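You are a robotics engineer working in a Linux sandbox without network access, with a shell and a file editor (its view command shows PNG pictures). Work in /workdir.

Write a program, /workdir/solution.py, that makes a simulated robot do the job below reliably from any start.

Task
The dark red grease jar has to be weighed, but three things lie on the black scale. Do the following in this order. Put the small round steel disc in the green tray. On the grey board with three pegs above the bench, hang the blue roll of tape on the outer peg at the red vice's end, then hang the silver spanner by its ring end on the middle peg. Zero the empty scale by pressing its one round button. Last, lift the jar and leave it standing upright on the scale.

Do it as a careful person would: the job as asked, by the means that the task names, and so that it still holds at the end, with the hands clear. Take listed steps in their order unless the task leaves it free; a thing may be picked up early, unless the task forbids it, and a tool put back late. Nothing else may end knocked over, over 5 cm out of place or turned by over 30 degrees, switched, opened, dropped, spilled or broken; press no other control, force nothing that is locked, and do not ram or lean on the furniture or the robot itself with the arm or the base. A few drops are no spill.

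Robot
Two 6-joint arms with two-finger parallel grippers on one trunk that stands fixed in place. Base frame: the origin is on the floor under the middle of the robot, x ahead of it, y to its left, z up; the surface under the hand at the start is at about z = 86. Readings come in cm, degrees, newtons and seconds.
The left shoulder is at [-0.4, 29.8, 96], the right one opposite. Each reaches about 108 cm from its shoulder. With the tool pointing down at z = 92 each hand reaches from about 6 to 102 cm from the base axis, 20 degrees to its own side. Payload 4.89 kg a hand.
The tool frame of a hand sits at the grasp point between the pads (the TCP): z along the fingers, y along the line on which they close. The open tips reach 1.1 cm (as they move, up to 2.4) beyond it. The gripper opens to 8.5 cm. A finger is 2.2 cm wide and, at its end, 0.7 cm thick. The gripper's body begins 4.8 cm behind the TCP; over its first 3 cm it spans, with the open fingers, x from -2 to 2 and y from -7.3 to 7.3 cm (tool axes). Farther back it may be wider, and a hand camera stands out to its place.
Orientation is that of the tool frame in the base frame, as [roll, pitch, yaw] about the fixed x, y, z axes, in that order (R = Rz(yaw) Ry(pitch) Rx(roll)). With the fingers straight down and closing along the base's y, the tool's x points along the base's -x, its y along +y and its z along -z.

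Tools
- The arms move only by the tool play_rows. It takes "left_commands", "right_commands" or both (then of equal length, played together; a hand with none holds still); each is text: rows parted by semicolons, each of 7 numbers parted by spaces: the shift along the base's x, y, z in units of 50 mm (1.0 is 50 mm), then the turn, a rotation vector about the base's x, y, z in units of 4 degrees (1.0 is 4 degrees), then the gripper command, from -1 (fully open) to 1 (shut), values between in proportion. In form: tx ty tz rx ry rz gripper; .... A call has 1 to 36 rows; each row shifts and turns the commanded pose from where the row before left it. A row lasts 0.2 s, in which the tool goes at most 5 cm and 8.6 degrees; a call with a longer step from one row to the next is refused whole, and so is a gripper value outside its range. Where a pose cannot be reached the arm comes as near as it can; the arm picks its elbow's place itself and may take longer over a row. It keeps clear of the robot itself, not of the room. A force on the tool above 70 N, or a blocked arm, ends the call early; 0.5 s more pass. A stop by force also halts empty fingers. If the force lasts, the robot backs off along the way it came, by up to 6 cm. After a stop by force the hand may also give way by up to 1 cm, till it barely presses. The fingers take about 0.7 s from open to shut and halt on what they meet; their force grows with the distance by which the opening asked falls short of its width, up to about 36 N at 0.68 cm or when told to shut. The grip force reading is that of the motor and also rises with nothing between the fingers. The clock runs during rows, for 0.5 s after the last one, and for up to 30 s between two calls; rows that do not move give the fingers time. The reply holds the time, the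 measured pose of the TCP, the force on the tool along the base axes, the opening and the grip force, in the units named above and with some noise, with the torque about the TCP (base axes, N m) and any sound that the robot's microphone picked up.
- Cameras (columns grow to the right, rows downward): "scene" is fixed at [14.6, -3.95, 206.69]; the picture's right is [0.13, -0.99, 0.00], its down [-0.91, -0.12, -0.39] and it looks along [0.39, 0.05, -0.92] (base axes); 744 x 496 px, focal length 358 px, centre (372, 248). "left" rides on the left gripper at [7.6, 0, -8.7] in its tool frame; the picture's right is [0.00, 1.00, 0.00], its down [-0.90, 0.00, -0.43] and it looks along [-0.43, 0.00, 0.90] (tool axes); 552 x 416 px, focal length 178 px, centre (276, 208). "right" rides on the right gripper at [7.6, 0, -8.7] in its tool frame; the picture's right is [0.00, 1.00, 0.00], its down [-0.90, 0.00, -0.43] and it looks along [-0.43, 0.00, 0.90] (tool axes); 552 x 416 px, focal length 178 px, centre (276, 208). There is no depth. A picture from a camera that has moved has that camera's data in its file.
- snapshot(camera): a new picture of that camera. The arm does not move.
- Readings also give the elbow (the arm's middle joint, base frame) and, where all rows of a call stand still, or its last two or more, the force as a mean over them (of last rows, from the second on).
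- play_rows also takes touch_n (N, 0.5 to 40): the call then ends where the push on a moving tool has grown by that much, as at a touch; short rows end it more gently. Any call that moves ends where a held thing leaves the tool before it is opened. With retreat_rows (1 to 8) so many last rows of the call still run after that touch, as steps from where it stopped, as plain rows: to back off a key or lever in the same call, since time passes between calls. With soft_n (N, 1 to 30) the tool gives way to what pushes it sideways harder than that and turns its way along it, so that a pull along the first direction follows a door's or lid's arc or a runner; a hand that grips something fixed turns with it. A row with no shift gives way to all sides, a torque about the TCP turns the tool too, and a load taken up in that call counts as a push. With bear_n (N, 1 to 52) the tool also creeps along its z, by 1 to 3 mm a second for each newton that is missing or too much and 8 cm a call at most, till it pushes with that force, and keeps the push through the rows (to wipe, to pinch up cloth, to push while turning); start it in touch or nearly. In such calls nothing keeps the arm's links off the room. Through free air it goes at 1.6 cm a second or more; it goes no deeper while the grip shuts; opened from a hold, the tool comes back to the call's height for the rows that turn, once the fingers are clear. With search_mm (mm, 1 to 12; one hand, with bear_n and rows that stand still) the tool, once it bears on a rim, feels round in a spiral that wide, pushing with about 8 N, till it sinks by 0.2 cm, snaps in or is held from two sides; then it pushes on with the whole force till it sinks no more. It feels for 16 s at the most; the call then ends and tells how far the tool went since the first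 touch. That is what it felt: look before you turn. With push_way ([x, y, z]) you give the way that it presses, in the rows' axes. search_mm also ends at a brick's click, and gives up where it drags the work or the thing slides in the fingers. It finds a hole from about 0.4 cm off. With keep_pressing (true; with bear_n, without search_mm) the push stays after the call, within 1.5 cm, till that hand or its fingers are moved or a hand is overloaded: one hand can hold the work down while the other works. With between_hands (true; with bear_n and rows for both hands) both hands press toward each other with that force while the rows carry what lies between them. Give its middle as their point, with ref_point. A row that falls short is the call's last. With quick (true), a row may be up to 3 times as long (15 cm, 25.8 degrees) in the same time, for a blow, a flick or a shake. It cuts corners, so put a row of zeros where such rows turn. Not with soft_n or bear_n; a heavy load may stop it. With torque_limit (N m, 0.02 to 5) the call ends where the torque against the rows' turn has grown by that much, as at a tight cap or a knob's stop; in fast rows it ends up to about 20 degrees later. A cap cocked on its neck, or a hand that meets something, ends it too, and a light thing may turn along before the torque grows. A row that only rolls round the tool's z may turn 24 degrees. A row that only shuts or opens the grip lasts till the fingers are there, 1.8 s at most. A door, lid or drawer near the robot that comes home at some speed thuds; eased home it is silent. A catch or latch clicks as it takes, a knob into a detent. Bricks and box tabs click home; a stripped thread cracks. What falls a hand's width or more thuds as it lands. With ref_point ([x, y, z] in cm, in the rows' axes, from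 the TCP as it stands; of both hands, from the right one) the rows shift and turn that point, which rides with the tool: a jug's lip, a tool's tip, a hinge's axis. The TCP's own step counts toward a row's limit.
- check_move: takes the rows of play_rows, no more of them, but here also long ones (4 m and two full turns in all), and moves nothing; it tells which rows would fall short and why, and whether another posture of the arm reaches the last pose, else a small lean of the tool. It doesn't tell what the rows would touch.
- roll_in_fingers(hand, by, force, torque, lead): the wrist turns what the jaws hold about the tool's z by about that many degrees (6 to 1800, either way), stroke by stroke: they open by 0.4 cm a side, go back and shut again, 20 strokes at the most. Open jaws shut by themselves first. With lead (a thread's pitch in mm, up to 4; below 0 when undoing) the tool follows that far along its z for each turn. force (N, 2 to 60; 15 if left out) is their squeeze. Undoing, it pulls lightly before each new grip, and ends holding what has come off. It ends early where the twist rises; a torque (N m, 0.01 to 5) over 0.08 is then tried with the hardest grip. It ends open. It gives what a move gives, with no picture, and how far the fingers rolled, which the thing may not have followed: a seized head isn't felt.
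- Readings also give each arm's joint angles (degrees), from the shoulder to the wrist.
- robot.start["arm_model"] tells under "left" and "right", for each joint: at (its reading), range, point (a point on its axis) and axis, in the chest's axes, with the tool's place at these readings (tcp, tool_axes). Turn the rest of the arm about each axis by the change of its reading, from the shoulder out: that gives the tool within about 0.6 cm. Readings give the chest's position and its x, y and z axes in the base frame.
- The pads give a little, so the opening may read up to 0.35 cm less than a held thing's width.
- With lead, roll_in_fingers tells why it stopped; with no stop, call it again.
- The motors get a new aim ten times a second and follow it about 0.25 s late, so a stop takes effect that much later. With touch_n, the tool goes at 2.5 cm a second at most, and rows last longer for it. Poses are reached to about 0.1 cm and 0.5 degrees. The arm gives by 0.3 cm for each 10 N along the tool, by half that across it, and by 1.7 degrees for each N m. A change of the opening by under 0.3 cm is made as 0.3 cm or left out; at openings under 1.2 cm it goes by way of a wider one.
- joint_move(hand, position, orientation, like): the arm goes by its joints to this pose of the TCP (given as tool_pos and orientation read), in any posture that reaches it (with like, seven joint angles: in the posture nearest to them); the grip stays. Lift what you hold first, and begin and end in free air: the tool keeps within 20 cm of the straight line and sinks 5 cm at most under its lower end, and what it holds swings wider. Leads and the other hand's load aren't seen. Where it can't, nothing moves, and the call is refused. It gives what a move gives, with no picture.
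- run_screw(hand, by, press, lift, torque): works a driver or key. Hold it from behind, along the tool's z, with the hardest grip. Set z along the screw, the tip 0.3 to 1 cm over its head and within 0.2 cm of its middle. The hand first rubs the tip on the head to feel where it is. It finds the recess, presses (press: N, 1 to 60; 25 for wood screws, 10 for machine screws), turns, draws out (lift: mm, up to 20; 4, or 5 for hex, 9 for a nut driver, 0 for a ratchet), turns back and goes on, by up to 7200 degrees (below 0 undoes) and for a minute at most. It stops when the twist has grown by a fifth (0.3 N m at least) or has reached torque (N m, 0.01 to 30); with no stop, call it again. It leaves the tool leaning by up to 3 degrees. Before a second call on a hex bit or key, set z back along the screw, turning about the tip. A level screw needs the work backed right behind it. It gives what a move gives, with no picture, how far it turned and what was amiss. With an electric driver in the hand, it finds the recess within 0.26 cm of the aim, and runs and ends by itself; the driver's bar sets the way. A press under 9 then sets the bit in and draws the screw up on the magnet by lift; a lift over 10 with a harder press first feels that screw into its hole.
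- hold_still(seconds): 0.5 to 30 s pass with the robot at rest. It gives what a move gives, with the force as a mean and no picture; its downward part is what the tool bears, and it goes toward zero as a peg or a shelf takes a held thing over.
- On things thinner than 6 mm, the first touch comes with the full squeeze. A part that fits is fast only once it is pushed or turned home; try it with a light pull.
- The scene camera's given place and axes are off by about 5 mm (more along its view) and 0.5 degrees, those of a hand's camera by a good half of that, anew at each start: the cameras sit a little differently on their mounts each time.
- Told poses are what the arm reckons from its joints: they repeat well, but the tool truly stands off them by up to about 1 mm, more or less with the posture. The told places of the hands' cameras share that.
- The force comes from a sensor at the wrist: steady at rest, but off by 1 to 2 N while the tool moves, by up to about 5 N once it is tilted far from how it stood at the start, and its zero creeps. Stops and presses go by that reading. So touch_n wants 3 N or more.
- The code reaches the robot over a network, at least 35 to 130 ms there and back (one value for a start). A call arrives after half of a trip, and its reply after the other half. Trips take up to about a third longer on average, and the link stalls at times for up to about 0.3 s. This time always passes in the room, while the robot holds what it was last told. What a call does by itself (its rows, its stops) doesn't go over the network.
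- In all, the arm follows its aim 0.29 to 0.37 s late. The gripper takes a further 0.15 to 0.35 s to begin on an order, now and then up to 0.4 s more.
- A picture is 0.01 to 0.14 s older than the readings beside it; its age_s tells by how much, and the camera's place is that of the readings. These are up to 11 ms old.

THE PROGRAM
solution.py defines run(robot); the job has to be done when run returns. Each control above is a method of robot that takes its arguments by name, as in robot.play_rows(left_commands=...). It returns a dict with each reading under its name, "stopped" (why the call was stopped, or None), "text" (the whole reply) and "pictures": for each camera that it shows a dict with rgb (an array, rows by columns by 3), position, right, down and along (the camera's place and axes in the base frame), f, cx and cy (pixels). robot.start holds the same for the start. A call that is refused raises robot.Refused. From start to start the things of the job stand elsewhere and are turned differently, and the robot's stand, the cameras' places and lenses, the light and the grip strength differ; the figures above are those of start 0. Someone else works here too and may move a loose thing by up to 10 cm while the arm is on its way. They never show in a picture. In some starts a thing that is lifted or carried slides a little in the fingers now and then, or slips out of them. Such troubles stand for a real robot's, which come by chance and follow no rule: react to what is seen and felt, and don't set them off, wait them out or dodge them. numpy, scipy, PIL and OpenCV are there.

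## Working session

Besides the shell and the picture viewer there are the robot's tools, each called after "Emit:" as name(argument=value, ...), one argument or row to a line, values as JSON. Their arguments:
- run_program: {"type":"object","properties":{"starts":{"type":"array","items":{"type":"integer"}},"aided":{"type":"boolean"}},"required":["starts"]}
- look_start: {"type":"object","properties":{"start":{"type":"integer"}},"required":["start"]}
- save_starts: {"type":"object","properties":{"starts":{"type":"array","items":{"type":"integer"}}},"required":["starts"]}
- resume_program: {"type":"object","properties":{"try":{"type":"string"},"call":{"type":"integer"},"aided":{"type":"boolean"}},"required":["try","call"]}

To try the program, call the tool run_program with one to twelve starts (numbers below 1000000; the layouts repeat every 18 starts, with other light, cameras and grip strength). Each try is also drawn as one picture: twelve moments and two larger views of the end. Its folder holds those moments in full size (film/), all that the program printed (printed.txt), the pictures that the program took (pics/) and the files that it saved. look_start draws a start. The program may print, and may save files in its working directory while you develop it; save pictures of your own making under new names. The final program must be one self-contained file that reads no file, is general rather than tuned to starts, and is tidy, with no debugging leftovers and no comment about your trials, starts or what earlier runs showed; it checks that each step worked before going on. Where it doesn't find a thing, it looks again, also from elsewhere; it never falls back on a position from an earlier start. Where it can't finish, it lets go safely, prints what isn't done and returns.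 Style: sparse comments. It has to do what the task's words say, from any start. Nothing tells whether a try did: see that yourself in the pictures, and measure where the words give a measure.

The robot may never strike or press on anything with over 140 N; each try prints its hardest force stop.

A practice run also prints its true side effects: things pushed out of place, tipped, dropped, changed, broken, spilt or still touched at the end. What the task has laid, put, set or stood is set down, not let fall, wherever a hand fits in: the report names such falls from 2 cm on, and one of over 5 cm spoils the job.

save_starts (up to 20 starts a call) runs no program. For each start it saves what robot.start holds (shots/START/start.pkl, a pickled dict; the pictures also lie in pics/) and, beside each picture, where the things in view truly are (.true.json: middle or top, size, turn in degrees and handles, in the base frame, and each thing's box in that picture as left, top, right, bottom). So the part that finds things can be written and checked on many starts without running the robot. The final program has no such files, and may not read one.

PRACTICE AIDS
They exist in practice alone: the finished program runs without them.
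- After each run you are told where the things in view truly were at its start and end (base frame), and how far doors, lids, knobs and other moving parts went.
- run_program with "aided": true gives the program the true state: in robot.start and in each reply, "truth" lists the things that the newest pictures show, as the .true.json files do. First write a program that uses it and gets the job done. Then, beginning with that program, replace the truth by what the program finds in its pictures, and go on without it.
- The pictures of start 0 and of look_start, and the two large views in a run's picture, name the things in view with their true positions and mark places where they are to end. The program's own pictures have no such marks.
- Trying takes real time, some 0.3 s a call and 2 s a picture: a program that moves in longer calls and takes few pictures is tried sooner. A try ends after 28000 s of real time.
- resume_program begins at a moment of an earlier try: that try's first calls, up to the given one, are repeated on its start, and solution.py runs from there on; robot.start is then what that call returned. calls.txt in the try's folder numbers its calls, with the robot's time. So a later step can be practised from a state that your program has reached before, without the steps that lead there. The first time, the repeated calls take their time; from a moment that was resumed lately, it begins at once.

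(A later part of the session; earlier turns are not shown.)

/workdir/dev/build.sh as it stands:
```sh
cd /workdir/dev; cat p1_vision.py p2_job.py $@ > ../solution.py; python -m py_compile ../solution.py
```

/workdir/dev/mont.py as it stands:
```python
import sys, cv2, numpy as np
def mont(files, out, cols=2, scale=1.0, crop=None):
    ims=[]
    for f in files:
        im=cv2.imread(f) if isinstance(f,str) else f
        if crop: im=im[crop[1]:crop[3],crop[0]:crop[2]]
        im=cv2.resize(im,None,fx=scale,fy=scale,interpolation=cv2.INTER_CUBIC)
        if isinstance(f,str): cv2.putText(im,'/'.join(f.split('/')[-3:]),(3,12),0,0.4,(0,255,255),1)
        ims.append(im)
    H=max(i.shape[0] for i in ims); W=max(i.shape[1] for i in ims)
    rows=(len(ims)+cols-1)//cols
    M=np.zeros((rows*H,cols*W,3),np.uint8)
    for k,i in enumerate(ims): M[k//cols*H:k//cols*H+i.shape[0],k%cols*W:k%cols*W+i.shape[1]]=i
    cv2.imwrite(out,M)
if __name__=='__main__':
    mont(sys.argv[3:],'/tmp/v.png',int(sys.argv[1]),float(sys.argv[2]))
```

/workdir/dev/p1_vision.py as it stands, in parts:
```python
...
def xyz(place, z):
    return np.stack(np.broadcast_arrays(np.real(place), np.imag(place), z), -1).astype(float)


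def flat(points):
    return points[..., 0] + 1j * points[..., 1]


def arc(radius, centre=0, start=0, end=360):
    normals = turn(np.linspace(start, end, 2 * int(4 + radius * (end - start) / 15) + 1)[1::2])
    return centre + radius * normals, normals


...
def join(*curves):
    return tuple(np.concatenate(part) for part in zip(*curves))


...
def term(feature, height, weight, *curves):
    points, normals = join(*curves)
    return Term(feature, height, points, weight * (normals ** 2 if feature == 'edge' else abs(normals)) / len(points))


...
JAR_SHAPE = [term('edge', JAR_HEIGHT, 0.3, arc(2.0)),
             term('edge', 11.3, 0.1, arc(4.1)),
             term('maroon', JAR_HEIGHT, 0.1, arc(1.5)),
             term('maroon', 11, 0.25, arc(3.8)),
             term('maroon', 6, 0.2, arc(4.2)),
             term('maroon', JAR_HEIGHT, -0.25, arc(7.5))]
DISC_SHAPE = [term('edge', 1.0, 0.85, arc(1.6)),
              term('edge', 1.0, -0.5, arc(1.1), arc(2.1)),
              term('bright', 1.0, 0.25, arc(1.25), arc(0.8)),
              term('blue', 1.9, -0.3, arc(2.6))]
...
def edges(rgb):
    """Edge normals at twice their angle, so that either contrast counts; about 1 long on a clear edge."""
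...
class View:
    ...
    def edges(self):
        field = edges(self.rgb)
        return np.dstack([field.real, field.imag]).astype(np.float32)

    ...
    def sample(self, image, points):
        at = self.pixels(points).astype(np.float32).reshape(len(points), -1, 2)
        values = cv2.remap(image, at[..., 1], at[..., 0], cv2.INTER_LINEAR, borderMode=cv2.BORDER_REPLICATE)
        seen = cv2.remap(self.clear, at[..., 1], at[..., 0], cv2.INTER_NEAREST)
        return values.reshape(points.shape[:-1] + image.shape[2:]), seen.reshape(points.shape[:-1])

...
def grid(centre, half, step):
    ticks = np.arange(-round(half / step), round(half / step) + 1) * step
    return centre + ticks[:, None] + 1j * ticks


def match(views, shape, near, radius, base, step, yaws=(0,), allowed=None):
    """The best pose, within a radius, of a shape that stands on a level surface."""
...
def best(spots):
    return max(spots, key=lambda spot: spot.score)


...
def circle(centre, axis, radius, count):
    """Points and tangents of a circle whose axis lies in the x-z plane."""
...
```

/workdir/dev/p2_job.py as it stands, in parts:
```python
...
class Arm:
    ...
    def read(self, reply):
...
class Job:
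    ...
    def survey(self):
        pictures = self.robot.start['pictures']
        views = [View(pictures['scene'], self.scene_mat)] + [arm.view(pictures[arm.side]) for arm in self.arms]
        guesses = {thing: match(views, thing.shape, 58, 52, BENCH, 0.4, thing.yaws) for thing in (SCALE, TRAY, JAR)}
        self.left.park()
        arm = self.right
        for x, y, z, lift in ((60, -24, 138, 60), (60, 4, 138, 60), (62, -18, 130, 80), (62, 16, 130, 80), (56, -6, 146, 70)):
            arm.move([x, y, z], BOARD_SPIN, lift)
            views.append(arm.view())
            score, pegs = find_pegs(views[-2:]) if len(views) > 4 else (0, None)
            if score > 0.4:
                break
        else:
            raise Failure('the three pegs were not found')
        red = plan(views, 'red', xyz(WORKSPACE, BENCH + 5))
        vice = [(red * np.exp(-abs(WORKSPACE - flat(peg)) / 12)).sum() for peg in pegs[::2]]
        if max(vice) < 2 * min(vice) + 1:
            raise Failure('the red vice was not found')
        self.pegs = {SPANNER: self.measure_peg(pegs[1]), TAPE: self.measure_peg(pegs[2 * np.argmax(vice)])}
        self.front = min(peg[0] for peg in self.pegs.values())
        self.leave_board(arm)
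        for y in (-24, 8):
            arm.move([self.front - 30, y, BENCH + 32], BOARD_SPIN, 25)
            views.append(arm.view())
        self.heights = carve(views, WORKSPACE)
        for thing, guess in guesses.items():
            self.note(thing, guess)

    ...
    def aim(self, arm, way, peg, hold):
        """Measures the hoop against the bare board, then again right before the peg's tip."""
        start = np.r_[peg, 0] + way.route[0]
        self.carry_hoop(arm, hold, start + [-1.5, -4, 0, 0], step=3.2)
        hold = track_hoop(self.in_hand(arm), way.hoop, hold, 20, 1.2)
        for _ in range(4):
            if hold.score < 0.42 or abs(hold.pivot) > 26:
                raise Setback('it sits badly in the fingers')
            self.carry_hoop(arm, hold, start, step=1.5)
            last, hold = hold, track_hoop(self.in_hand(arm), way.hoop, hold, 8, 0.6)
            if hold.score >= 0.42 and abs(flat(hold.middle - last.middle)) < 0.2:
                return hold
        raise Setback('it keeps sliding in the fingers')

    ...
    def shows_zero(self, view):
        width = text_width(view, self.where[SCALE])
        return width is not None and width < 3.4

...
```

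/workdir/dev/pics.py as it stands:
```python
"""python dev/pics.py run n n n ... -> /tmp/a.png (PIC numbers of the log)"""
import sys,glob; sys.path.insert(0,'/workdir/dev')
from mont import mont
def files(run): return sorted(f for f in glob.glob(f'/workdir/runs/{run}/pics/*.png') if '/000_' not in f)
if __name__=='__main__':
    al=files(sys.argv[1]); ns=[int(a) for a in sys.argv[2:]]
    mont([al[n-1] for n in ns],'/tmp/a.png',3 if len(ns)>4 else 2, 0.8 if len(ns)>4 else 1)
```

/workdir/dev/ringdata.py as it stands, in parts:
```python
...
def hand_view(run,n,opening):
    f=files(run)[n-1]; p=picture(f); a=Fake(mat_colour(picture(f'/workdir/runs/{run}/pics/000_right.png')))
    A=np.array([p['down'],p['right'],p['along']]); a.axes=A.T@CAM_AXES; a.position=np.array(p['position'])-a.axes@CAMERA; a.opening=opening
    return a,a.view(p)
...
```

View /tmp/a.png

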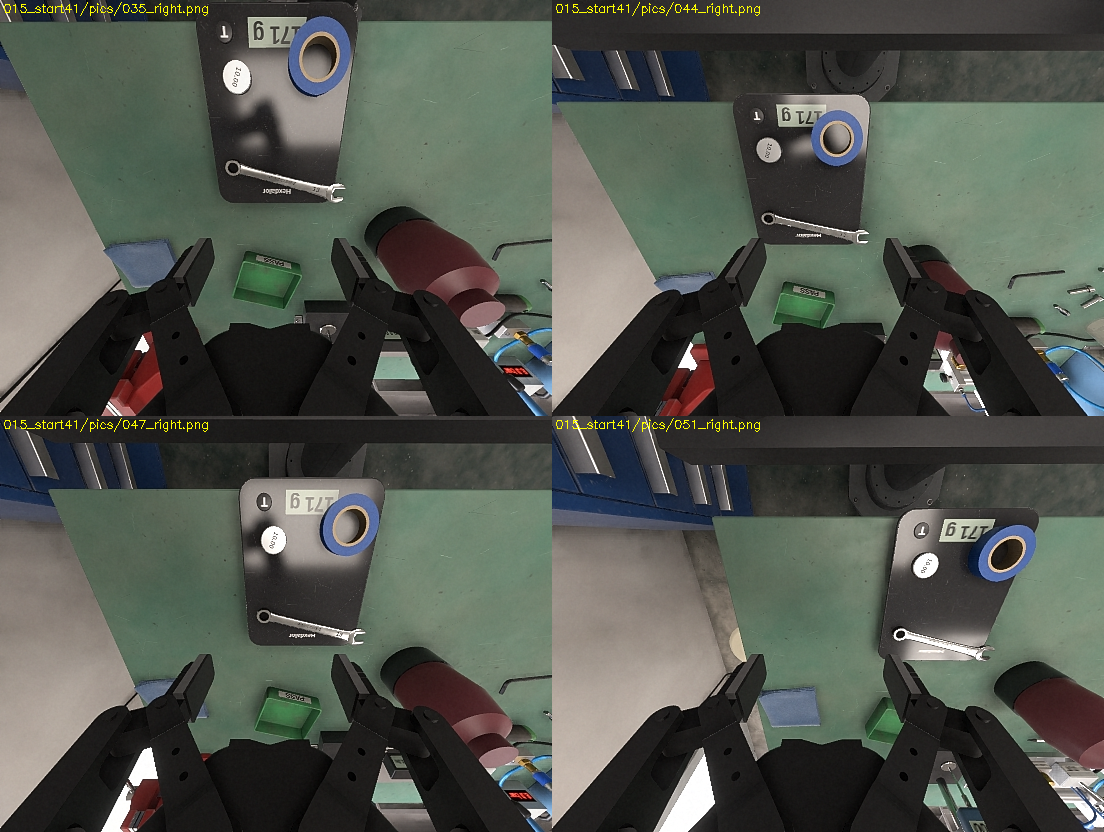

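```bash
cd /workdir && ls runs/015_start41 runs/015_start41/pics | head -20; cat > /tmp/t.py <<'E'
import sys; sys.path.insert(0,'/workdir/dev')
from ringdata import *
run='015_start41'
for n in range(9,len(files(run))+1):
    if 'scene' in files(run)[n-1]: continue
    a,v=hand_view(run,n,8.5)
    s=match([v],JAR_SHAPE,50+6j,10,86,0.16)
    print(n,np.round(a.position,1),round(s.score,2),np.round(s.place,1))
for n in(10,11,15,16,18,19):
    a,v=hand_view(run,n,8.5)
    s=match([v],DISC_SHAPE,31-19.5j,3,87.8,0.13)
    print(n,round(s.score,2),[round(match([v],[t],s.place,0.1,87.8,0.13).score,2) for t in DISC_SHAPE], v.sample(v.rgb,xyz(np.array([s.place+1.2]),88.8))[0])
E
python /tmp/t.py
```

```text
runs/015_start41:
calls.txt
film
film.png
log.txt
pics
printed.txt
solution.py

runs/015_start41/pics:
000_left.json
000_left.png
000_right.json
000_right.png
000_scene.json
000_scene.png
005_right.json
005_right.png
007_right.json
007_right.png
9 [ 43.3 -15.5 109.3] 0.42 (52.5+4.7j)
10 [ 43.3 -15.3 103.4] 0.36 (52.3+4.4j)
11 [ 38.8 -19.6 103.3] 0.27 (52.1+4.2j)
14 [ 50.6 -12.  103.3] 0.67 (52.6+4.5j)
15 [ 35.6 -12.  103.3] 0.07 (47+15.5j)
16 [ 38.6 -19.4 103.3] 0.25 (52.1+4.1j)
17 [ 50.6 -32.1 103.3] 0.13 (50-4.1j)
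18 [ 35.6 -31.9 103.3] 0.34 (54.3+7j)
19 [ 38.7 -19.9 103.3] 0.28 (52.2+4.2j)
20 [ 65.6 -12.  103.2] 0.33 (55.2+1j)
21 [ 50.5   8.  103.3] 0.74 (47.7+6.3j)
22 [ 35.6   7.9 103.3] 0.45 (46.7+6.4j)
23 [ 65.6 -32.1 105.5] 0.0 (56.6-1.4j)
24 [ 65.5   7.9 103.3] 0.21 (53.3+7.2j)
25 [ 80.6 -11.9 104.3] 0.0 (59.9+4.9j)
26 [ 80.6 -32.1 111.3] 0.0 (58.6+1j)
27 [ 50.7  28.1 103.3] 0.43 (47+8.7j)
28 [ 75.8   8.  108.4] 0.01 (60.3+7.2j)
29 [ 35.6  28.  103.3] 0.27 (46.8+7.3j)
30 [ 60.8  28.  104.6] 0.12 (48+13.3j)
31 [ 90.8 -12.  104.6] -0.0 (40.1+4.9j)
32 [ 90.9 -32.1 111.5] -0.0 (40.1+4.9j)
33 [ 68.3  28.  104.3] 0.0 (59.5+7.9j)
34 [ 83.4   8.  105.8] -0.0 (40.1+4.9j)
35 [ 83.2  17.6 110.3] -0.0 (40.1+4.9j)
10 0.71 [np.float64(0.47), np.float64(-0.0), np.float64(0.25), np.float64(-0.0)] [[2.3553526 1.9764749 2.2664182]]
11 0.68 [np.float64(0.43), np.float64(-0.01), np.float64(0.25), np.float64(-0.0)] [[2.288678  1.9087064 2.1914814]]
15 0.82 [np.float64(0.67), np.float64(-0.07), np.float64(0.25), np.float64(-0.0)] [[1.6568956 1.3496392 1.5137048]]
16 0.71 [np.float64(0.46), np.float64(0.01), np.float64(0.25), np.float64(-0.0)] [[2.4207056 2.0274699 2.3356671]]
18 0.83 [np.float64(0.58), np.float64(0.02), np.float64(0.25), np.float64(-0.0)] [[2.4207053 2.0408719 2.3895192]]
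19 0.72 [np.float64(0.44), np.float64(0.02), np.float64(0.25), np.float64(-0.0)] [[2.4185717 2.0376074 2.3493328]]
```

```bash
cd /workdir && grep -n -A75 "jar slipped" runs/015_start44/log.txt | grep -v "HELD\|note\|stance" | cut -c1-140 | head -90
```

```text
385:204 302.2 move RAISED Slip('the jar slipped out of the fingers')
386-205 303.9 set_opening 7.00 -> None pos [57.99 -5.40 105.35] sp 0 li -0 F [-0.1  0.1  0. ] op 7.04
387-206 305.4 move [57.99 -5.40 110.35] -> False pos [57.99 -5.40 110.36] sp 0 li -0 F [-0.2 -0.5 -0.3] op 7.04
388-207 305.4 PIC 55 scene
389-207 305.4 spot jar -> [0.56 (54.83 5.73) 0 86.00] 
391-207 305.4 spot tray -> [0.67 (93.41 -10.78) 70.53 86.00] 
392-208 306.6 move [50.39 -5.43 86.00] -> False pos [57.96 -5.41 114.30] sp 0 li -0 F [-0.2  0.  -0.5] op 7.04
393-209 308.1 move [54.83 5.73 86.00] -> False pos [62.41 5.80 114.26] sp 0 li 0 F [-0.5 -0.2 -0.2] op 7.04
394-210 308.1 PIC 56 right
395-210 308.1 spot jar -> [0.67 (54.63 3.42) 0 86.00] 
396-211 309.2 move [54.63 3.42 86.00] -> False pos [62.21 3.40 114.34] sp 0 li 0 F [-0.3  0.1 -0.2] op 7.04
397-212 309.2 PIC 57 right
398-212 309.2 spot jar -> [0.70 (54.80 4.30) 0 86.00] 
400-213 309.2 PIC 58 scene
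401-213 309.2 spot jar -> [0.70 (54.78 4.29) 0 86.00] 
402-213 309.2 spot jar -> [0.42 (58.29 2.46) 0 86.00] 
403-213 309.2 spot tray -> [0.35 (94.66 -5.50) 70.79 86.00] 
404-213 309.2 spot tray -> [0.67 (93.41 -10.78) 70.60 86.00] 
406-213 309.2 set_opening 7.00 -> None pos [62.21 3.40 114.34] sp 0 li 0 F [-0.3  0.1 -0.2] op 7.04
407-214 310.8 move [54.80 4.30 112.13] -> False pos [54.82 4.27 114.26] sp 0 li 0 F [ 0.   0.3 -0.3] op 7.04
408-215 312.1 move [54.80 4.30 105.50] -> False pos [54.83 4.41 107.86] sp 0 li 0 F [ 0.2 -0.6  0.9] op 7.04
409-216 312.1 PIC 59 right
410-216 312.1 still_there jar -> [0.54 (55.29 4.11) 0 86.00] 
412-217 315.4 move [54.80 4.30 102.00] t6 -> False pos [54.82 4.21 104.13] sp 0 li 0 F [-0.2 -0.2  0.7] op 7.04
413-218 315.4 PIC 60 right
414-218 315.4 still_there jar -> [0.50 (55.50 3.93) 0 86.00] 
416-219 318.2 move [54.80 4.30 99.50] t6 -> True pos [54.86 4.30 102.09] sp 0 li 0 F [-0.5  0.5  2.2] op 7.08
417-219 318.2 grasp RAISED Setback('the hand met something over the jar')
418-220 319.7 move [54.86 4.30 107.09] -> False pos [54.79 4.27 107.09] sp 0 li 0 F [-0.7 -0.4 -0.2] op 7.04
419-221 319.7 PIC 61 scene
420-221 319.7 spot jar -> [0.49 (58.02 2.35) 0 86.00] 
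421-221 319.7 spot tray -> [0.67 (93.41 -10.76) 70.42 86.00] 
422-222 321.6 move [47.44 4.45 86.00] -> False pos [55.04 4.45 114.33] sp 0 li 0 F [ 0.2 -0.4 -0.6] op 7.04
423-223 322.9 move [55.50 3.93 86.00] -> False pos [63.08 3.91 114.32] sp 0 li 0 F [ 0.1 -0.2 -0.6] op 7.04
424-224 322.9 PIC 62 right
425-224 322.9 spot jar -> [0.69 (54.35 4.38) 0 86.00] 
427-225 322.9 PIC 63 scene
428-225 322.9 spot jar -> [0.69 (54.34 4.37) 0 86.00] 
429-225 322.9 spot jar -> [0.30 (56.01 2.81) 0 86.00] 
430-225 322.9 spot tray -> [0.33 (94.95 -5.13) 165.99 86.00] 
431-225 322.9 spot tray -> [0.67 (93.39 -10.81) 70.75 86.00] 
433-225 322.9 set_opening 7.00 -> None pos [63.08 3.91 114.32] sp 0 li 0 F [ 0.1 -0.2 -0.6] op 7.04
434-226 324.6 move [54.35 4.38 112.11] -> False pos [54.33 4.43 114.22] sp 0 li 0 F [ 0.   0.3 -0.1] op 7.04
435-227 325.9 move [54.35 4.38 105.50] -> False pos [54.37 4.36 107.79] sp 0 li 0 F [-0.1 -0.2  0.3] op 7.04
436-228 325.9 PIC 64 right
437-228 325.9 still_there jar -> [0.55 (54.84 4.30) 0 86.00] 
439-229 329.1 move [54.35 4.38 102.00] t6 -> False pos [54.36 4.43 104.18] sp 0 li 0 F [-0.1 -0.2  0.2] op 7.04
440-230 329.1 PIC 65 right
441-230 329.1 still_there jar -> [0.50 (55.05 4.11) 0 86.00] 
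443-231 331.9 move [54.35 4.38 99.50] t6 -> True pos [54.37 4.38 102.02] sp 0 li 0 F [ 0.3 -0.2  0.3] op 7.08
444-231 331.9 grasp RAISED Setback('the hand met something over the jar')
445-232 333.4 move [54.37 4.38 107.02] -> False pos [54.40 4.38 107.08] sp 0 li 0 F [-0.5  0.   0.1] op 7.04
446-233 333.4 PIC 66 scene
447-233 333.4 spot jar -> [0.49 (57.65 2.58) 0 86.00] 
448-233 333.4 spot tray -> [0.67 (93.41 -10.77) 70.51 86.00] 
449-234 335.1 move [46.75 4.51 86.00] -> False pos [54.33 4.53 114.22] sp 0 li 0 F [-0.4  0.6 -0.3] op 7.04
450-235 336.4 move [55.05 4.11 86.00] -> False pos [62.68 4.13 114.29] sp 0 li 0 F [-0.6 -0.2  0.1] op 7.04
451-236 336.4 PIC 67 right
452-236 336.4 spot jar -> [0.70 (54.20 4.41) 0 86.00] 
454-237 336.4 PIC 68 scene
455-237 336.4 spot jar -> [0.70 (54.23 4.42) 0 86.00] 
456-237 336.4 spot jar -> [0.32 (55.62 2.92) 0 86.00] 
457-237 336.4 spot tray -> [0.29 (94.16 -4.64) 161.99 86.00] 
458-237 336.4 spot tray -> [0.66 (93.40 -10.80) 70.68 86.00] 
460-237 336.4 set_opening 7.00 -> None pos [62.68 4.13 114.29] sp 0 li 0 F [-0.6 -0.2  0.1] op 7.04
```

```bash
cd /workdir && python dev/pics.py 015_start44 56 57 59 60 67 70 72 75 77; grep -E "jar" runs/015_start44/log.txt | tail -42 | grep -v "spot" | cut -c1-120;  grep -A12 "jar slipped" runs/015_start39/log.txt | head -0; sed -n 85,125p runs/015_start41/log.txt | grep -E "move|PIC" | cut -c1-130
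```

```text
228 325.9 still_there jar -> [0.55 (54.84 4.30) 0 86.00] 
228 325.9 note jar [0.55 (54.84 4.30) 0 86.00] -> None 
230 329.1 still_there jar -> [0.50 (55.05 4.11) 0 86.00] 
230 329.1 note jar [0.50 (55.05 4.11) 0 86.00] -> None 
231 331.9 grasp RAISED Setback('the hand met something over the jar')
236 336.4 note jar [0.70 (54.20 4.41) 0 86.00] -> None 
240 339.4 still_there jar -> [0.54 (54.79 4.31) 0 86.00] 
240 339.4 note jar [0.54 (54.79 4.31) 0 86.00] -> None 
242 342.6 still_there jar -> [0.50 (55.00 4.13) 0 86.00] 
242 342.6 note jar [0.50 (55.00 4.13) 0 86.00] -> None 
245 349.5 grasp RAISED Setback('the fingers missed the jar')
250 354.0 note jar [0.76 (54.30 5.32) 0 86.00] -> None 
254 357.1 still_there jar -> [0.58 (54.80 5.14) 0 86.00] 
254 357.1 note jar [0.58 (54.80 5.14) 0 86.00] -> None 
256 360.4 still_there jar -> [0.55 (54.99 5.09) 0 86.00] 
256 360.4 note jar [0.55 (54.99 5.09) 0 86.00] -> None 
259 367.3 grasp RAISED Setback('the fingers missed the jar')
264 371.8 note jar [0.76 (54.30 5.75) 0 86.00] -> None 
268 374.9 still_there jar -> [0.59 (54.75 5.68) 0 86.00] 
268 374.9 note jar [0.59 (54.75 5.68) 0 86.00] -> None 
270 378.0 still_there jar -> [0.55 (54.92 5.61) 0 86.00] 
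270 378.0 note jar [0.55 (54.92 5.61) 0 86.00] -> None 
272 382.8 grasp right jar -> None 
273 384.2 HELD jar [-0.03 0.03 8.20] op 4.0
274 385.3 HELD jar [-0.03 0.12 8.19] op 4.0
276 387.8 HELD jar [-0.01 0.07 8.28] op 4.0
277 388.7 HELD jar [0.00 0.08 8.19] op 4.0
278 393.5 HELD jar [-0.03 0.07 8.23] op 4.0
283 398.5 note jar [0.78 (59.52 -9.83) 0 87.80] -> None 
 59  76.3 move [73.00 -12.00 91.01] -> False pos [80.51 -12.11 108.26] sp 0 li 0 F [0.  0.5 0. ] op 8.51
 60  77.5 move [73.00 -12.00 87.01] -> False pos [80.65 -11.91 104.31] sp 0 li 0 F [0.  0.1 0.4] op 8.51
 61  77.5 PIC 25 right
 62  79.4 move [73.17 -11.98 94.01] -> False pos [80.75 -12.01 111.27] sp 0 li 0 F [-0.4  0.3 -0.4] op 8.51
 63  81.4 move [73.00 -32.00 94.01] -> False pos [80.60 -32.04 111.27] sp 0 li 0 F [-0.8  0.   0.1] op 8.51
 64  81.4 PIC 26 right
 65  85.8 move [43.00 28.00 94.01] -> False pos [50.54 27.91 111.24] sp 0 li 0 F [ 0.1  0.  -0.2] op 8.51
 66  87.5 move [43.00 28.00 86.00] -> False pos [50.72 28.12 103.35] sp 0 li 0 F [-0.5  0.3  0.6] op 8.51
 67  87.5 PIC 27 right
 68  89.1 move [42.97 27.98 91.90] -> False pos [50.57 28.03 109.32] sp 0 li 0 F [-0.2 -0.3 -0.3] op 8.51
 69  91.9 move [73.00 8.00 91.90] -> False pos [75.85 7.92 110.50] sp 0 li 15 F [ 0.1  0.2 -0.1] op 8.51
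 70  92.9 move [73.00 8.00 89.78] -> False pos [75.86 8.05 108.50] sp 0 li 15 F [ 0.1 -1.2  0.2] op 8.51
 71  92.9 PIC 28 right
 72  94.3 move [73.09 8.02 91.84] -> False pos [75.96 8.00 110.42] sp 0 li 15 F [ 0.2 -0.8 -0.4] op 8.51
 73  97.7 move [28.00 28.00 91.84] -> False pos [35.58 28.01 109.16] sp 0 li 0 F [ 0.2 -0.2 -0.3] op 8.51
 74  99.1 move [28.00 28.00 86.00] -> False pos [35.60 28.01 103.33] sp 0 li 0 F [-0.2  0.3  0.1] op 8.51
 75  99.1 PIC 29 right
 76 101.9 move [58.00 28.00 86.02] -> False pos [60.85 28.02 104.65] sp 0 li 15 F [-0.2 -0.5 -0.2] op 8.51
 77 101.9 PIC 30 right
 78 103.6 move [57.95 27.92 91.78] -> False pos [60.74 27.78 109.45] sp 0 li 15 F [ 0.2  0.3 -0.4] op 8.51
 79 107.2 move [88.00 -12.00 91.78] -> False pos [90.86 -12.08 110.45] sp 0 li 15 F [ 0.2 -0.2 -0.2] op 8.51
 80 108.6 move [88.00 -12.00 86.00] -> False pos [90.87 -11.99 104.62] sp 0 li 15 F [ 0.4 -0.3 -0.2] op 8.51
 81 108.6 PIC 31 right
 82 110.6 move [87.88 -11.95 92.78] -> False pos [90.68 -11.88 111.46] sp 0 li 15 F [ 0.  -0.8 -0.7] op 8.51
 83 112.6 move [88.00 -32.00 92.78] -> False pos [90.89 -32.00 111.54] sp 0 li 15 F [ 0.3 -0.3  0. ] op 8.51
 84 112.6 PIC 32 right
 85 117.0 move [73.00 28.00 92.86] -> False pos [68.33 27.99 111.12] sp 0 li 38 F [ 0.7 -1.7 -0.1] op 8.51
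 86 118.4 move [73.00 28.00 86.00] -> False pos [68.35 27.97 104.38] sp 0 li 38 F [ 0.9 -1.5 -0.1] op 8.51
 87 118.4 PIC 33 right
 88 120.3 move [73.01 28.01 92.21] -> False pos [68.33 28.01 110.43] sp 0 li 38 F [ 1.2 -1.5 -0.3] op 8.51
 89 122.5 move [88.00 8.00 92.21] -> False pos [83.31 8.03 110.62] sp 0 li 38 F [ 0.5 -1.5 -0.1] op 8.51
```

View /tmp/a.png

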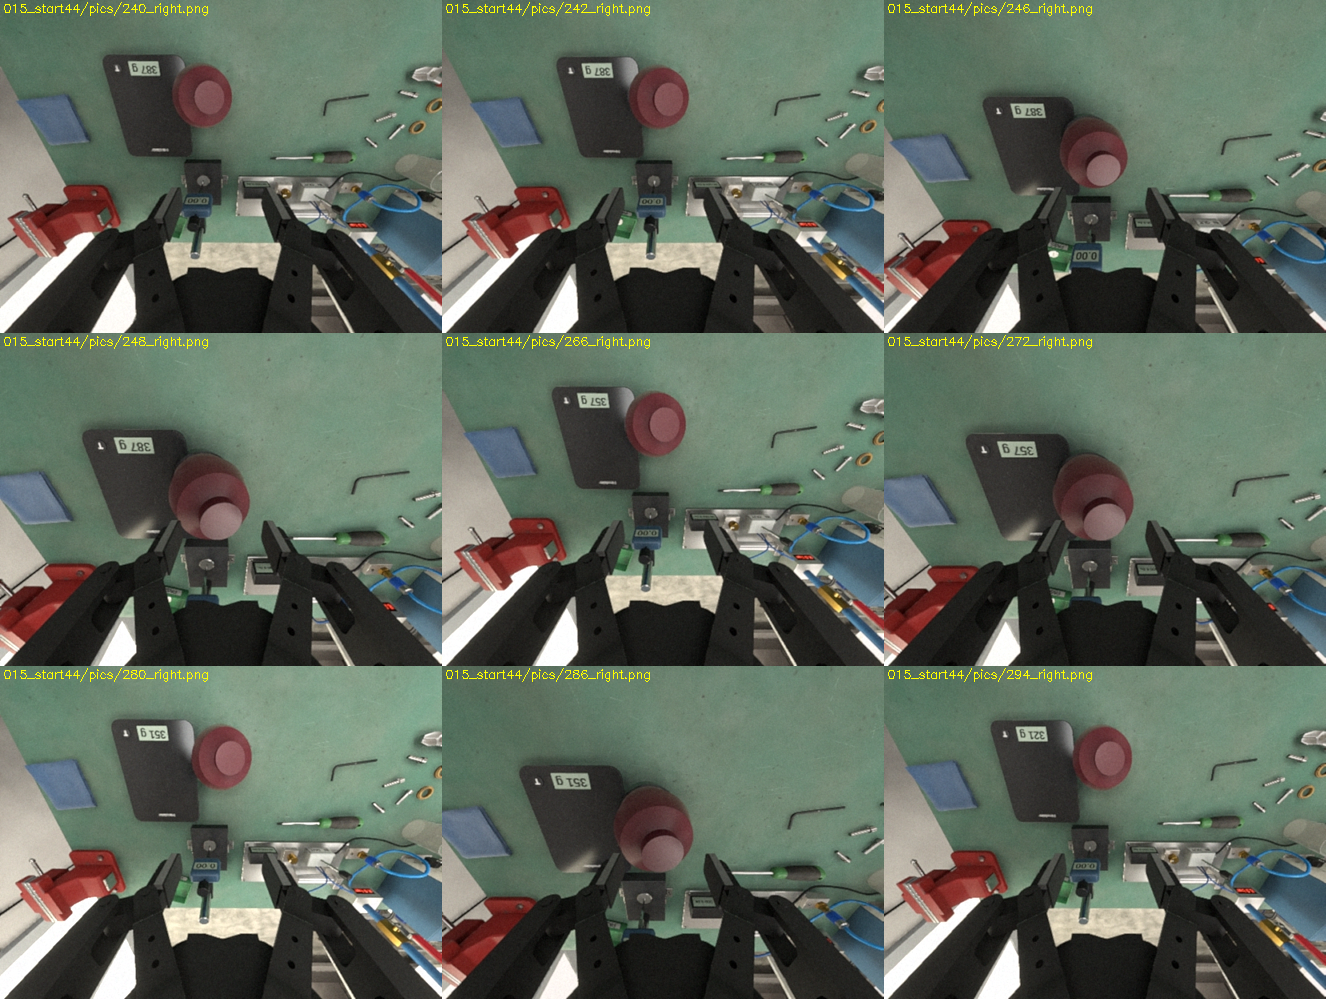

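```bash
cd /workdir && cat dev/x_carry.py | head -30; grep -h -B1 "t20 ->" runs/01[45]_*/log.txt | grep -v "^--" | awk '{print $1,$2,$3}' | paste - - | head -0; for d in runs/01[45]_*; do grep -B2 "t20 ->" $d/log.txt | grep -E "move" | awk '{printf "%s ", $2}'; echo $d; done; cat > dev/x_btn.py <<'E'


def run(robot):
    arm = Arm.__new__(Arm)
    arm.robot, arm.side, arm.mirror, arm.asked, arm.load, arm.clicked = robot, 'right', 1, 0, None, False
    arm.read(robot.hold_still(seconds=0.5))
    top = arm.position.copy()
    for k in range(1, 22):
        r = robot.play_rows(right_commands=f'0 0 {-0.1 * (6 if k == 1 else 1) / 5} 0 0 0 1;0 0 0 0 0 0 1;0 0 0 0 0 0 1')
        print(k, r['right_tool_pos'], r['right_ft_force'], r['right_torque'], r['right_opening'], r['stopped'] and r['stopped'][:90], r['text'].partition('heard:')[2][:20])
        if r['stopped']: break
E
sh dev/build.sh x_btn.py
```

```text
def run(robot):
    arm = Arm(robot.__class__ and robot, 'right') if 'right' in robot.start.get('pictures', {}) else None
    if arm is None:
        robot.start['pictures'] = robot.snapshot(camera='right')['pictures']; arm = Arm(robot, 'right')
    arm.asked = 0
    def show(tag):
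        r = robot.snapshot(camera='right')
        t = [t for t in r['truth'] if t['name'] == 'spanner']
        rel = np.round((np.array(t[0].get('centre', t[0].get('middle'))) - arm.position) @ arm.axes, 2) if t else None
        print(tag, np.round(arm.position, 1), round(arm.spin), round(arm.lift), arm.opening, rel)
    show('lifted')
    a = np.r_[arm.position, arm.spin, arm.lift]
    for b, n in ((np.r_[53.2, -9.7, 113, arm.spin, 0], 3), (np.r_[72.5, 4.9, 127.8, 173, 55], 8), (np.r_[85.5, 9.9, 128.7, 173, 55], 3)):
        for p in np.linspace(a, b, n + 1)[1:]:
            try: arm.move(p[:3], p[3], p[4], step=2.5)
            except Setback as e: print(e)
            show('')
        a = b
233.7 238.9 runs/014_start26
261.9 267.2 runs/014_start28
231.8 236.8 runs/014_start30
237.4 242.4 runs/014_start35
239.7 245.2 runs/015_start37
294.7 300.1 runs/015_start39
249.6 254.6 runs/015_start40
runs/015_start41
286.4 291.5 runs/015_start42
234.2 239.3 runs/015_start43
269.1 274.6 runs/015_start44
240.9 245.9 runs/015_start45
242.0 247.3 runs/015_start46
249.3 254.8 runs/015_start47
241.3 246.5 runs/015_start48
241.7 247.1 runs/015_start50
```

Emit:
resume_program(
  try="015_start40",
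  call=166,
)

```text
start 40: the program ran to its end; ended at 268 s after 15 calls; force stops 1, the hardest at 70 N; side effects: scale tare is still touched; picture: runs/016_start40/film.png
truly, at the start (base frame, cm): steel setting disc middle [38.5, -13.5, 88.3], turned -2.0 degrees; green pass tray middle [83.3, -20.1, 87.5], turned -103.0 degrees; insulating tape middle [38.2, -4.3, 88.7], turned -8.0 degrees; right peg top [93.0, -12.0, 132.3], turned -90.0 degrees; spanner middle [48.0, -10.0, 88.2], turned -90.0 degrees; middle peg top [93.0, 4.0, 132.3], turned -90.0 degrees; parts scale tare button middle [33.1, -15.5, 87.9], slid to -0.0 (shut 0.0, open 0.2); grease jar middle [37.9, 7.5, 93.5], turned 0.0 degrees; parts scale pan top [43.5, -10.0, 87.8], turned -90.0 degrees
truly, at the end (base frame, cm): steel setting disc middle [83.2, -20.0, 86.9], turned -9.0 degrees; green pass tray middle [83.3, -20.1, 87.5], turned -103.0 degrees; insulating tape middle [92.3, -12.0, 130.6], turned -92.0 degrees; right peg top [93.0, -12.0, 132.3], turned -90.0 degrees; spanner middle [91.3, 4.0, 124.1], turned -173.0 degrees; middle peg top [93.0, 4.0, 132.3], turned -90.0 degrees; parts scale tare button middle [33.1, -15.5, 87.7], slid to 0.18 (shut 0.0, open 0.2); grease jar middle [37.9, 7.5, 93.5], turned 0.0 degrees; parts scale pan top [43.5, -10.0, 87.8], turned -90.0 degrees; parts scale middle [41.7, -10.0, 86.9], turned -90.0 degrees; blue rag middle [54.9, -34.5, 86.3], its own corners [[49.0, -29.5, 86.1], [48.9, -30.1, 86.3], [49.1, -30.1, 86.5], [49.4, -29.6, 86.6]], 27% lying open; gauge plunger middle [70.0, 1.0, 98.5], slid to -0.0 (shut 0.0, open 4.0)
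truly, parts that move: parts scale tare button slides from 0 (shut) to 2 (open) mm: -0 at the start, -0 to 2 on the way, 1.8 at the end; gauge plunger slides from 0 (shut) to 40 (open) mm: -0 at the start, -0 to -0 on the way, -0 at the end; hand valve lever turns from -20 (shut) to 20 (open) degrees: -20 at the start, -20 to -20 on the way, -20 at the end; throttle knob turns from -90 (shut) to 90 (open) degrees: 90 at the start, 90 to 90 on the way, 90 at the end; test cylinder rod slides from 0 (shut) to 60 (open) mm: 0 at the start, 0 to 0 on the way, 0 at the end; red air valve lever turns from 90 (shut) to 0 (open) degrees: 0 at the start, 0 to 0 on the way, 0 at the end; vice jaw slides from 0 (shut) to 80 (open) mm: -0 at the start, -0 to -0 on the way, -0 at the end; vice screw bar turns from 0 (shut) to 200 (open) degrees: -0 at the start, -0 to -0 on the way, -0 at the end
1 [33.53, -15.3, 90.58] [0.5, -1.0, 0.4] [0.14, 0.06, 0.02] 0.0 None 
2 [33.52, -15.27, 90.49] [-0.1, -1.0, 0.3] [0.15, -0.02, 0.01] 0.0 None 
3 [33.54, -15.28, 90.42] [0.4, -0.7, 0.8] [0.11, 0.01, 0.02] 0.0 None 
4 [33.54, -15.27, 90.38] [0.3, -0.9, 1.2] [0.11, 0.01, 0.02] 0.0 None  click
5 [33.52, -15.27, 90.24] [0.3, -0.9, 2.8] [0.1, 0.06, 0.01] 0.0 None 
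6 [33.52, -15.27, 90.24] [-0.5, -1.5, 5.6] [0.12, 0.03, 0.03] 0.0 None 
7 [33.52, -15.27, 90.23] [-1.1, -1.8, 8.2] [0.1, 0.06, -0.01] 0.0 None 
8 [33.52, -15.27, 90.23] [-1.7, -1.9, 11.0] [0.05, 0.09, 0.0] 0.0 None 
9 [33.52, -15.26, 90.22] [-2.1, -2.6, 13.8] [0.09, 0.13, 0.03] 0.0 None 
10 [33.52, -15.26, 90.22] [-2.2, -2.5, 13.9] [0.07, 0.13, 0.03] 0.0 None 
11 [33.52, -15.26, 90.22] [-2.6, -3.1, 16.6] [0.09, 0.17, 0.01] 0.0 None 
12 [33.52, -15.26, 90.21] [-3.6, -3.4, 19.5] [0.07, 0.13, 0.02] 0.0 None 
13 [33.52, -15.26, 90.21] [-3.9, -3.3, 22.0] [0.0, 0.2, -0.01] 0.0 None 
14 [33.51, -15.26, 90.27] [0.1, -1.0, 1.8] [0.1, 0.01, 0.01] 0.0 stopped in row 3 (right hand): the force on the tool passed its limit at 70 N (the reading
```

```bash
cd /workdir && cat > /tmp/t.py <<'E'
import sys; sys.path.insert(0,'/workdir/dev')
from ringdata import *
tiles=[]
for run,n,pl in(('015_start41',10,31.3-19.55j),('015_start41',11,31.2-19.64j),('015_start41',15,31.08-19.4j),('015_start42',10,32.6-16.1j),('015_start43',10,31.4-17.8j)):
    a,v=hand_view(run,n,8.5)
    s=match([v],DISC_SHAPE,pl,1.5,87.8,0.13)
    print(run,n,round(s.score,2),[round(match([v],[term('edge',1.0,1,arc(r))],s.place,0.2,87.8,0.13).score,2) for r in(1.4,1.5,1.55,1.6,1.65,1.7,1.8)])
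    cells=grid(s.place,3,0.13); pts=xyz(cells,88.8); rgb=v.sample(v.rgb,pts)[0]; e=abs(edges(rgb))
    t=np.vstack([np.clip(rgb*100,0,255),np.dstack([e*255]*3)]).astype(np.uint8)
    t=cv2.resize(t,None,fx=5,fy=5,interpolation=cv2.INTER_NEAREST)
    for o in(0,235): cv2.circle(t,(117,117+o),int(1.6/0.13*5),(255,0,0),1)
    tiles.append(t)
Image.fromarray(np.hstack(tiles)).save('/tmp/a.png')
E
python /tmp/t.py; grep -h "spot disc" runs/0{09,1[2-5]}_*/log.txt | grep 87.80 | awk '{print $6}' | tr -d '[' | sort -n | uniq -c | tr '\n' ' '
```

```text
015_start41 10 0.71 [np.float64(0.79), np.float64(0.85), np.float64(0.72), np.float64(0.56), np.float64(0.5), np.float64(0.44), np.float64(0.34)]
015_start41 11 0.67 [np.float64(0.78), np.float64(0.82), np.float64(0.7), np.float64(0.51), np.float64(0.36), np.float64(0.31), np.float64(0.28)]
015_start41 15 0.84 [np.float64(0.68), np.float64(0.9), np.float64(0.88), np.float64(0.77), np.float64(0.6), np.float64(0.47), np.float64(0.4)]
015_start42 10 0.88 [np.float64(0.68), np.float64(0.9), np.float64(0.9), np.float64(0.81), np.float64(0.66), np.float64(0.48), np.float64(0.43)]
015_start43 10 0.83 [np.float64(0.65), np.float64(0.85), np.float64(0.84), np.float64(0.74), np.float64(0.57), np.float64(0.44), np.float64(0.4)]
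      1 0.45       1 0.69       1 0.70       1 0.71       1 0.72       2 0.74       1 0.75       1 0.78       1 0.79       2 0.80       1 0.82       4 0.83       1 0.84       2 0.85       1 0.86       1 0.87       1 0.88       2 0.89       4 0.90       2 0.91       2 0.92       2 0.93       5 0.94       5 0.95       4 0.96       1 0.97       3 0.98       4 0.99       5 1.00       1 1.01 
```

View /tmp/a.png

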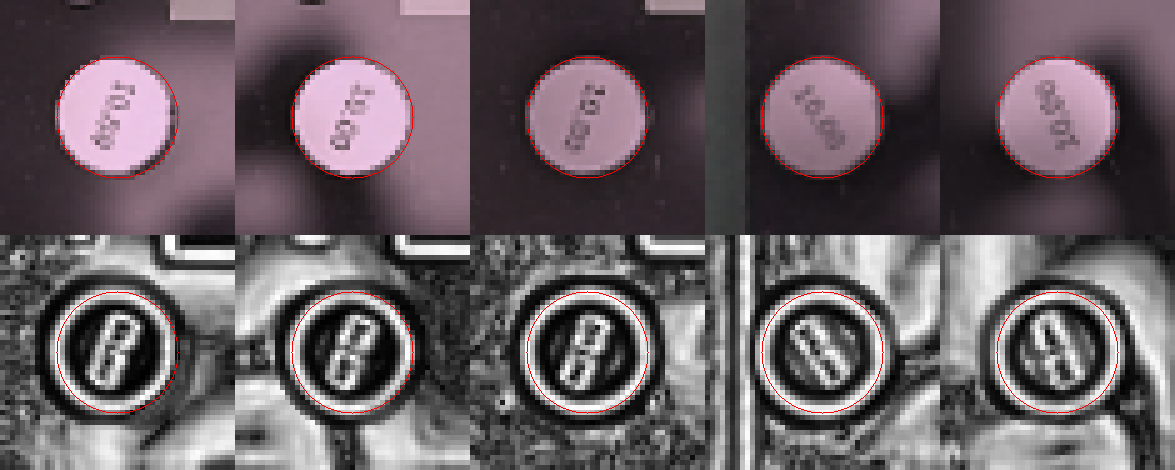

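```bash
cd /workdir && cat > /tmp/t.py <<'E'
import sys; sys.path.insert(0,'/workdir/dev')
from ringdata import *
from multiprocessing import Pool
items=[]
for d in sorted(glob.glob('/workdir/runs/0[01][2-9]_*')):
    run=d.split('/')[-1]
    if run[:3] not in('009','012','013','014','015'): continue
    pic=None;op=8.5
    for l in open(d+'/log.txt'):
        w=l.replace('[',' ').replace(']',' ').replace('(',' ').replace(')',' ').split()
        if len(w)<4: continue
        if w[2]=='PIC': pic=int(w[3]) if w[4]=='right' else pic
        if w[-2]=='op': op=float(w[-1])
        if w[2] in('spot','still_there') and w[3]=='disc' and w[5]!='None' and float(w[5])>0.62: items.append((run,pic,op,w[2],float(w[5]),float(w[6])+1j*float(w[7]),float(w[9])))
def shape(r,a,b): return [term('edge',1.0,0.85,arc(r)),term('edge',1.0,-0.5,arc(a),arc(b)),DISC_SHAPE[2],DISC_SHAPE[3]]
V=[shape(1.6,1.1,2.1),shape(1.55,1.1,2.05),shape(1.52,1.1,2.0),shape(1.5,1.05,2.0)]
def f(it):
    run,pic,op,kind,sc,pl,base=it; a,v=hand_view(run,pic,op)
    t=[match([v],s,pl,1,base,0.13).score for s in V]
    fa=[max(match([v],s,flat(v.origin),15,b,0.13,allowed=lambda c:abs(c-pl)>3).score for b in(86,87.8)) for s in V] if kind=='spot' else [0]*len(V)
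    return t+fa
def g(it):
    a,v=hand_view('015_start41',it,8.5)
    return [max(match([v],s,flat(v.origin),15,b,0.13,allowed=lambda c:abs(c-31+19.5j)>4).score for b in(86,87.8)) for s in V]
with Pool(8) as p: R=np.array(p.map(f,items)); G=np.array(p.map(g,range(14,36)))
for name,m in(('spot pan',[i[3]=='spot' and i[6]>87 for i in items]),('spot low',[i[3]=='spot' and i[6]<87 for i in items]),('still pan',[i[3]!='spot' and i[6]>87 for i in items]),('still low',[i[3]!='spot' and i[6]<87 for i in items])):
    r=R[np.array(m)]; print(name,len(r),'min',r[:,:4].min(0).round(2),'p10',np.percentile(r[:,:4],10,0).round(2),'med',np.median(r[:,:4],0).round(2),'false max',r[:,4:].max(0).round(2))
print('search',np.sort(G,0)[-3:].round(2))
E
nproc; python /tmp/t.py
```

```text
2
spot pan 62 min [0.67 0.84 0.78 0.72] p10 [0.75 0.88 0.92 0.89] med [0.92 0.97 0.98 0.96] false max [0.69 0.69 0.7  0.69]
spot low 3 min [0.85 0.95 0.98 0.97] p10 [0.86 0.95 0.98 0.97] med [0.88 0.96 0.98 0.97] false max [0.65 0.52 0.45 0.45]
still pan 79 min [0.66 0.53 0.47 0.45] p10 [0.8  0.81 0.75 0.68] med [0.89 0.89 0.87 0.82] false max [0. 0. 0. 0.]
still low 40 min [0.76 0.77 0.7  0.66] p10 [0.79 0.86 0.82 0.78] med [0.9  0.94 0.93 0.9 ] false max [0. 0. 0. 0.]
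search [[0.52 0.51 0.51 0.52]
 [0.52 0.54 0.54 0.52]
 [0.54 0.54 0.55 0.55]]
```

```bash
cd /workdir && python - <<'E'
s=open('/tmp/t.py').read()
head=s.split("def shape")[0]
open('/tmp/t2.py','w').write(head+'''
def shape(r,a,b): return [term('edge',1.0,0.85,*[arc(x) for x in r]),term('edge',1.0,-0.5,arc(a),arc(b)),DISC_SHAPE[2],DISC_SHAPE[3]]
V=[(shape([1.56],1.1,2.05),.13),(shape([1.56],1.0,2.15),.16),(shape([1.56],1.0,2.2),.19),(shape([1.5,1.62],1.05,2.1),.13)]
def f(it):
    run,pic,op,kind,sc,pl,base=it; a,v=hand_view(run,pic,op)
    t=[match([v],s,pl,1,base,px).score for s,px in V]
    fa=[max(match([v],s,flat(v.origin),15,b,px,allowed=lambda c:abs(c-pl)>3).score for b in(86,87.8)) for s,px in V] if kind=='spot' else [0]*len(V)
    return t+fa
def g(it):
    a,v=hand_view('015_start41',it,8.5)
    return [max(match([v],s,flat(v.origin),15,b,px,allowed=lambda c:abs(c-31+19.5j)>4).score for b in(86,87.8)) for s,px in V]
with Pool(2) as p: R=np.array(p.map(f,items)); G=np.array(p.map(g,range(14,36)))
'''+s[s.index("for name,m in"):]+'''
tiles=[]
for i in list(np.argsort(R[:,0])[:4])+list(np.argsort(-R[:,4])[:2]):
    run,pic,op,kind,sc,pl,base=items[i]; print(items[i],R[i].round(2)); a,v=hand_view(run,pic,op)
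    if len(tiles)>3:
        sp=best(match([v],V[0][0],flat(v.origin),15,b,.13,allowed=lambda c:abs(c-pl)>3) for b in(86,87.8)); pl,base=sp.place,sp.base
    rgb=v.sample(v.rgb,xyz(grid(pl,3,0.13),base+1))[0]; e=abs(edges(rgb))
    t=cv2.resize(np.vstack([np.clip(rgb*100,0,255),np.dstack([e*255]*3)]).astype(np.uint8),None,fx=4,fy=4,interpolation=cv2.INTER_NEAREST)
    for o in(0,188): cv2.circle(t,(94,94+o),int(1.56/0.13*4),(255,0,0),1)
    tiles.append(t)
Image.fromarray(np.hstack(tiles)).save('/tmp/a.png')
''')
E
python /tmp/t2.py
```

```text
spot pan 62 min [0.81 0.82 0.82 0.75] p10 [0.86 0.87 0.88 0.83] med [0.97 0.96 0.96 0.91] false max [0.69 0.68 0.64 0.65]
spot low 3 min [0.94 0.93 0.94 0.86] p10 [0.94 0.93 0.94 0.87] med [0.96 0.94 0.95 0.89] false max [0.54 0.6  0.64 0.55]
still pan 79 min [0.55 0.64 0.69 0.57] p10 [0.83 0.83 0.84 0.77] med [0.91 0.9  0.91 0.83] false max [0. 0. 0. 0.]
still low 40 min [0.78 0.79 0.8  0.76] p10 [0.84 0.85 0.85 0.8 ] med [0.94 0.93 0.92 0.88] false max [0. 0. 0. 0.]
search [[0.52 0.5  0.51 0.5 ]
 [0.54 0.51 0.55 0.5 ]
 [0.54 0.55 0.56 0.51]]
('015_start37', 13, 4.8, 'still_there', 0.67, (39.84-7.48j), 87.8) [0.55 0.64 0.69 0.57 0.   0.   0.   0.  ]
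('015_start37', 12, 4.8, 'still_there', 0.84, (39.79-7.5j), 87.8) [0.74 0.8  0.85 0.74 0.   0.   0.   0.  ]
('015_start48', 14, 4.79, 'still_there', 0.84, (30.53-16.87j), 87.8) [0.75 0.82 0.83 0.71 0.   0.   0.   0.  ]
('015_start42', 13, 4.79, 'still_there', 0.65, (32.47-16.28j), 87.8) [0.75 0.76 0.78 0.7  0.   0.   0.   0.  ]
('012_start31', 10, 8.51, 'spot', 0.83, (43.45-20.48j), 87.8) [0.94 0.92 0.92 0.89 0.69 0.68 0.64 0.65]
('013_start25', 13, 4.84, 'spot', 0.9, (25.74-15.75j), 87.8) [0.97 0.97 0.96 0.9  0.69 0.66 0.64 0.64]
```

View /tmp/a.png

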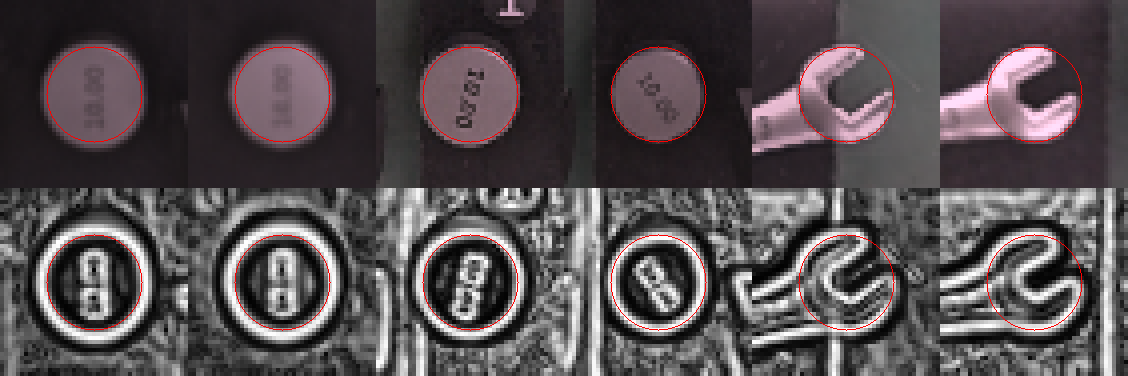

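```bash
cd /workdir/dev && cat > scores.py <<'E'
"""score margins: python dev/scores.py 012 013 ..."""
import sys,glob,collections,numpy as np
S=collections.defaultdict(list)
for r in sys.argv[1:]:
  for d in sorted(glob.glob(f'/workdir/runs/{r}_*')):
    L=[l.replace('[',' ').replace(']',' ').replace('(',' ').replace(')',' ').split() for l in open(d+'/log.txt')]; tag=d[-11:].replace('_start',':').split('/')[-1]; thing=None
    for i,w in enumerate(L):
        if len(w)<4: continue
        if w[2]=='grasp' : thing=w[4]
        if w[2]=='note' and L[i-1][2]=='spot' and L[i-2][2]=='PIC': S['find '+w[3]].append((float(w[4]),tag))
        if w[2]=='still_there' and w[5]!='None': S['still '+w[3]].append((float(w[5]),tag))
        if w[2]=='track_hoop': S['track '+thing].append((float(w[4]),tag))
        if w[2]=='seated': S['seated '+thing].append((float(w[3]),tag))
        if w[2]=='peg': S['peg'].append((float(w[3]),tag))
        if w[2]=='find_pegs': S['pegs'].append((float(w[4]),tag))
        if w[2]=='hangs' and w[5]=='True': S['hangs '+w[3]].append((float(L[i-1][3]),tag))
        if w[2]=='match' and w[-1]=='87.80' and L[i-1][2]=='PIC' and L[i-1][4]!='scene': S['button'].append((float(w[3]),tag))
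        if w[2]=='text_width' and w[4]!='None': S['zero' if float(w[4])<3.4 else 'nonzero'].append((-float(w[4]) if float(w[4])<3.4 else float(w[4]),tag))
for k in sorted(S):
    v=sorted(S[k]); print(k.ljust(15),len(v),'med',v[len(v)//2][0],' '.join(f'{a}@{b}' for a,b in v[:4]))
E
python scores.py 009 012 013 014 015; grep -B2 "fingers missed the jar" ../runs/015_start44/log.txt | cut -c1-120
```

```text
244 347.3 set_opening 0 -> None pos [54.27 4.55 102.42] sp -0 li 0 F [-0.6  4.5 12.3] op 4.48
245 349.5 set_opening 7.00 -> None pos [54.30 4.54 102.66] sp -0 li 0 F [-0.2 -0.3  0. ] op 7.08
245 349.5 grasp RAISED Setback('the fingers missed the jar')
--
258 365.1 set_opening 0 -> None pos [54.28 5.42 102.23] sp 0 li 0 F [ 0.9  2.1 12.2] op 4.96
259 367.3 set_opening 7.00 -> None pos [54.34 5.43 102.44] sp 0 li 0 F [-0.3  0.1  0.1] op 7.08
259 367.3 grasp RAISED Setback('the fingers missed the jar')Traceback (most recent call last):
  File "/workdir/dev/scores.py", line 12, in <module>
    if w[2]=='track_hoop': S['track '+thing].append((float(w[4]),tag))
                             ~~~~~~~~^~~~~~
TypeError: can only concatenate str (not "NoneType") to str
```

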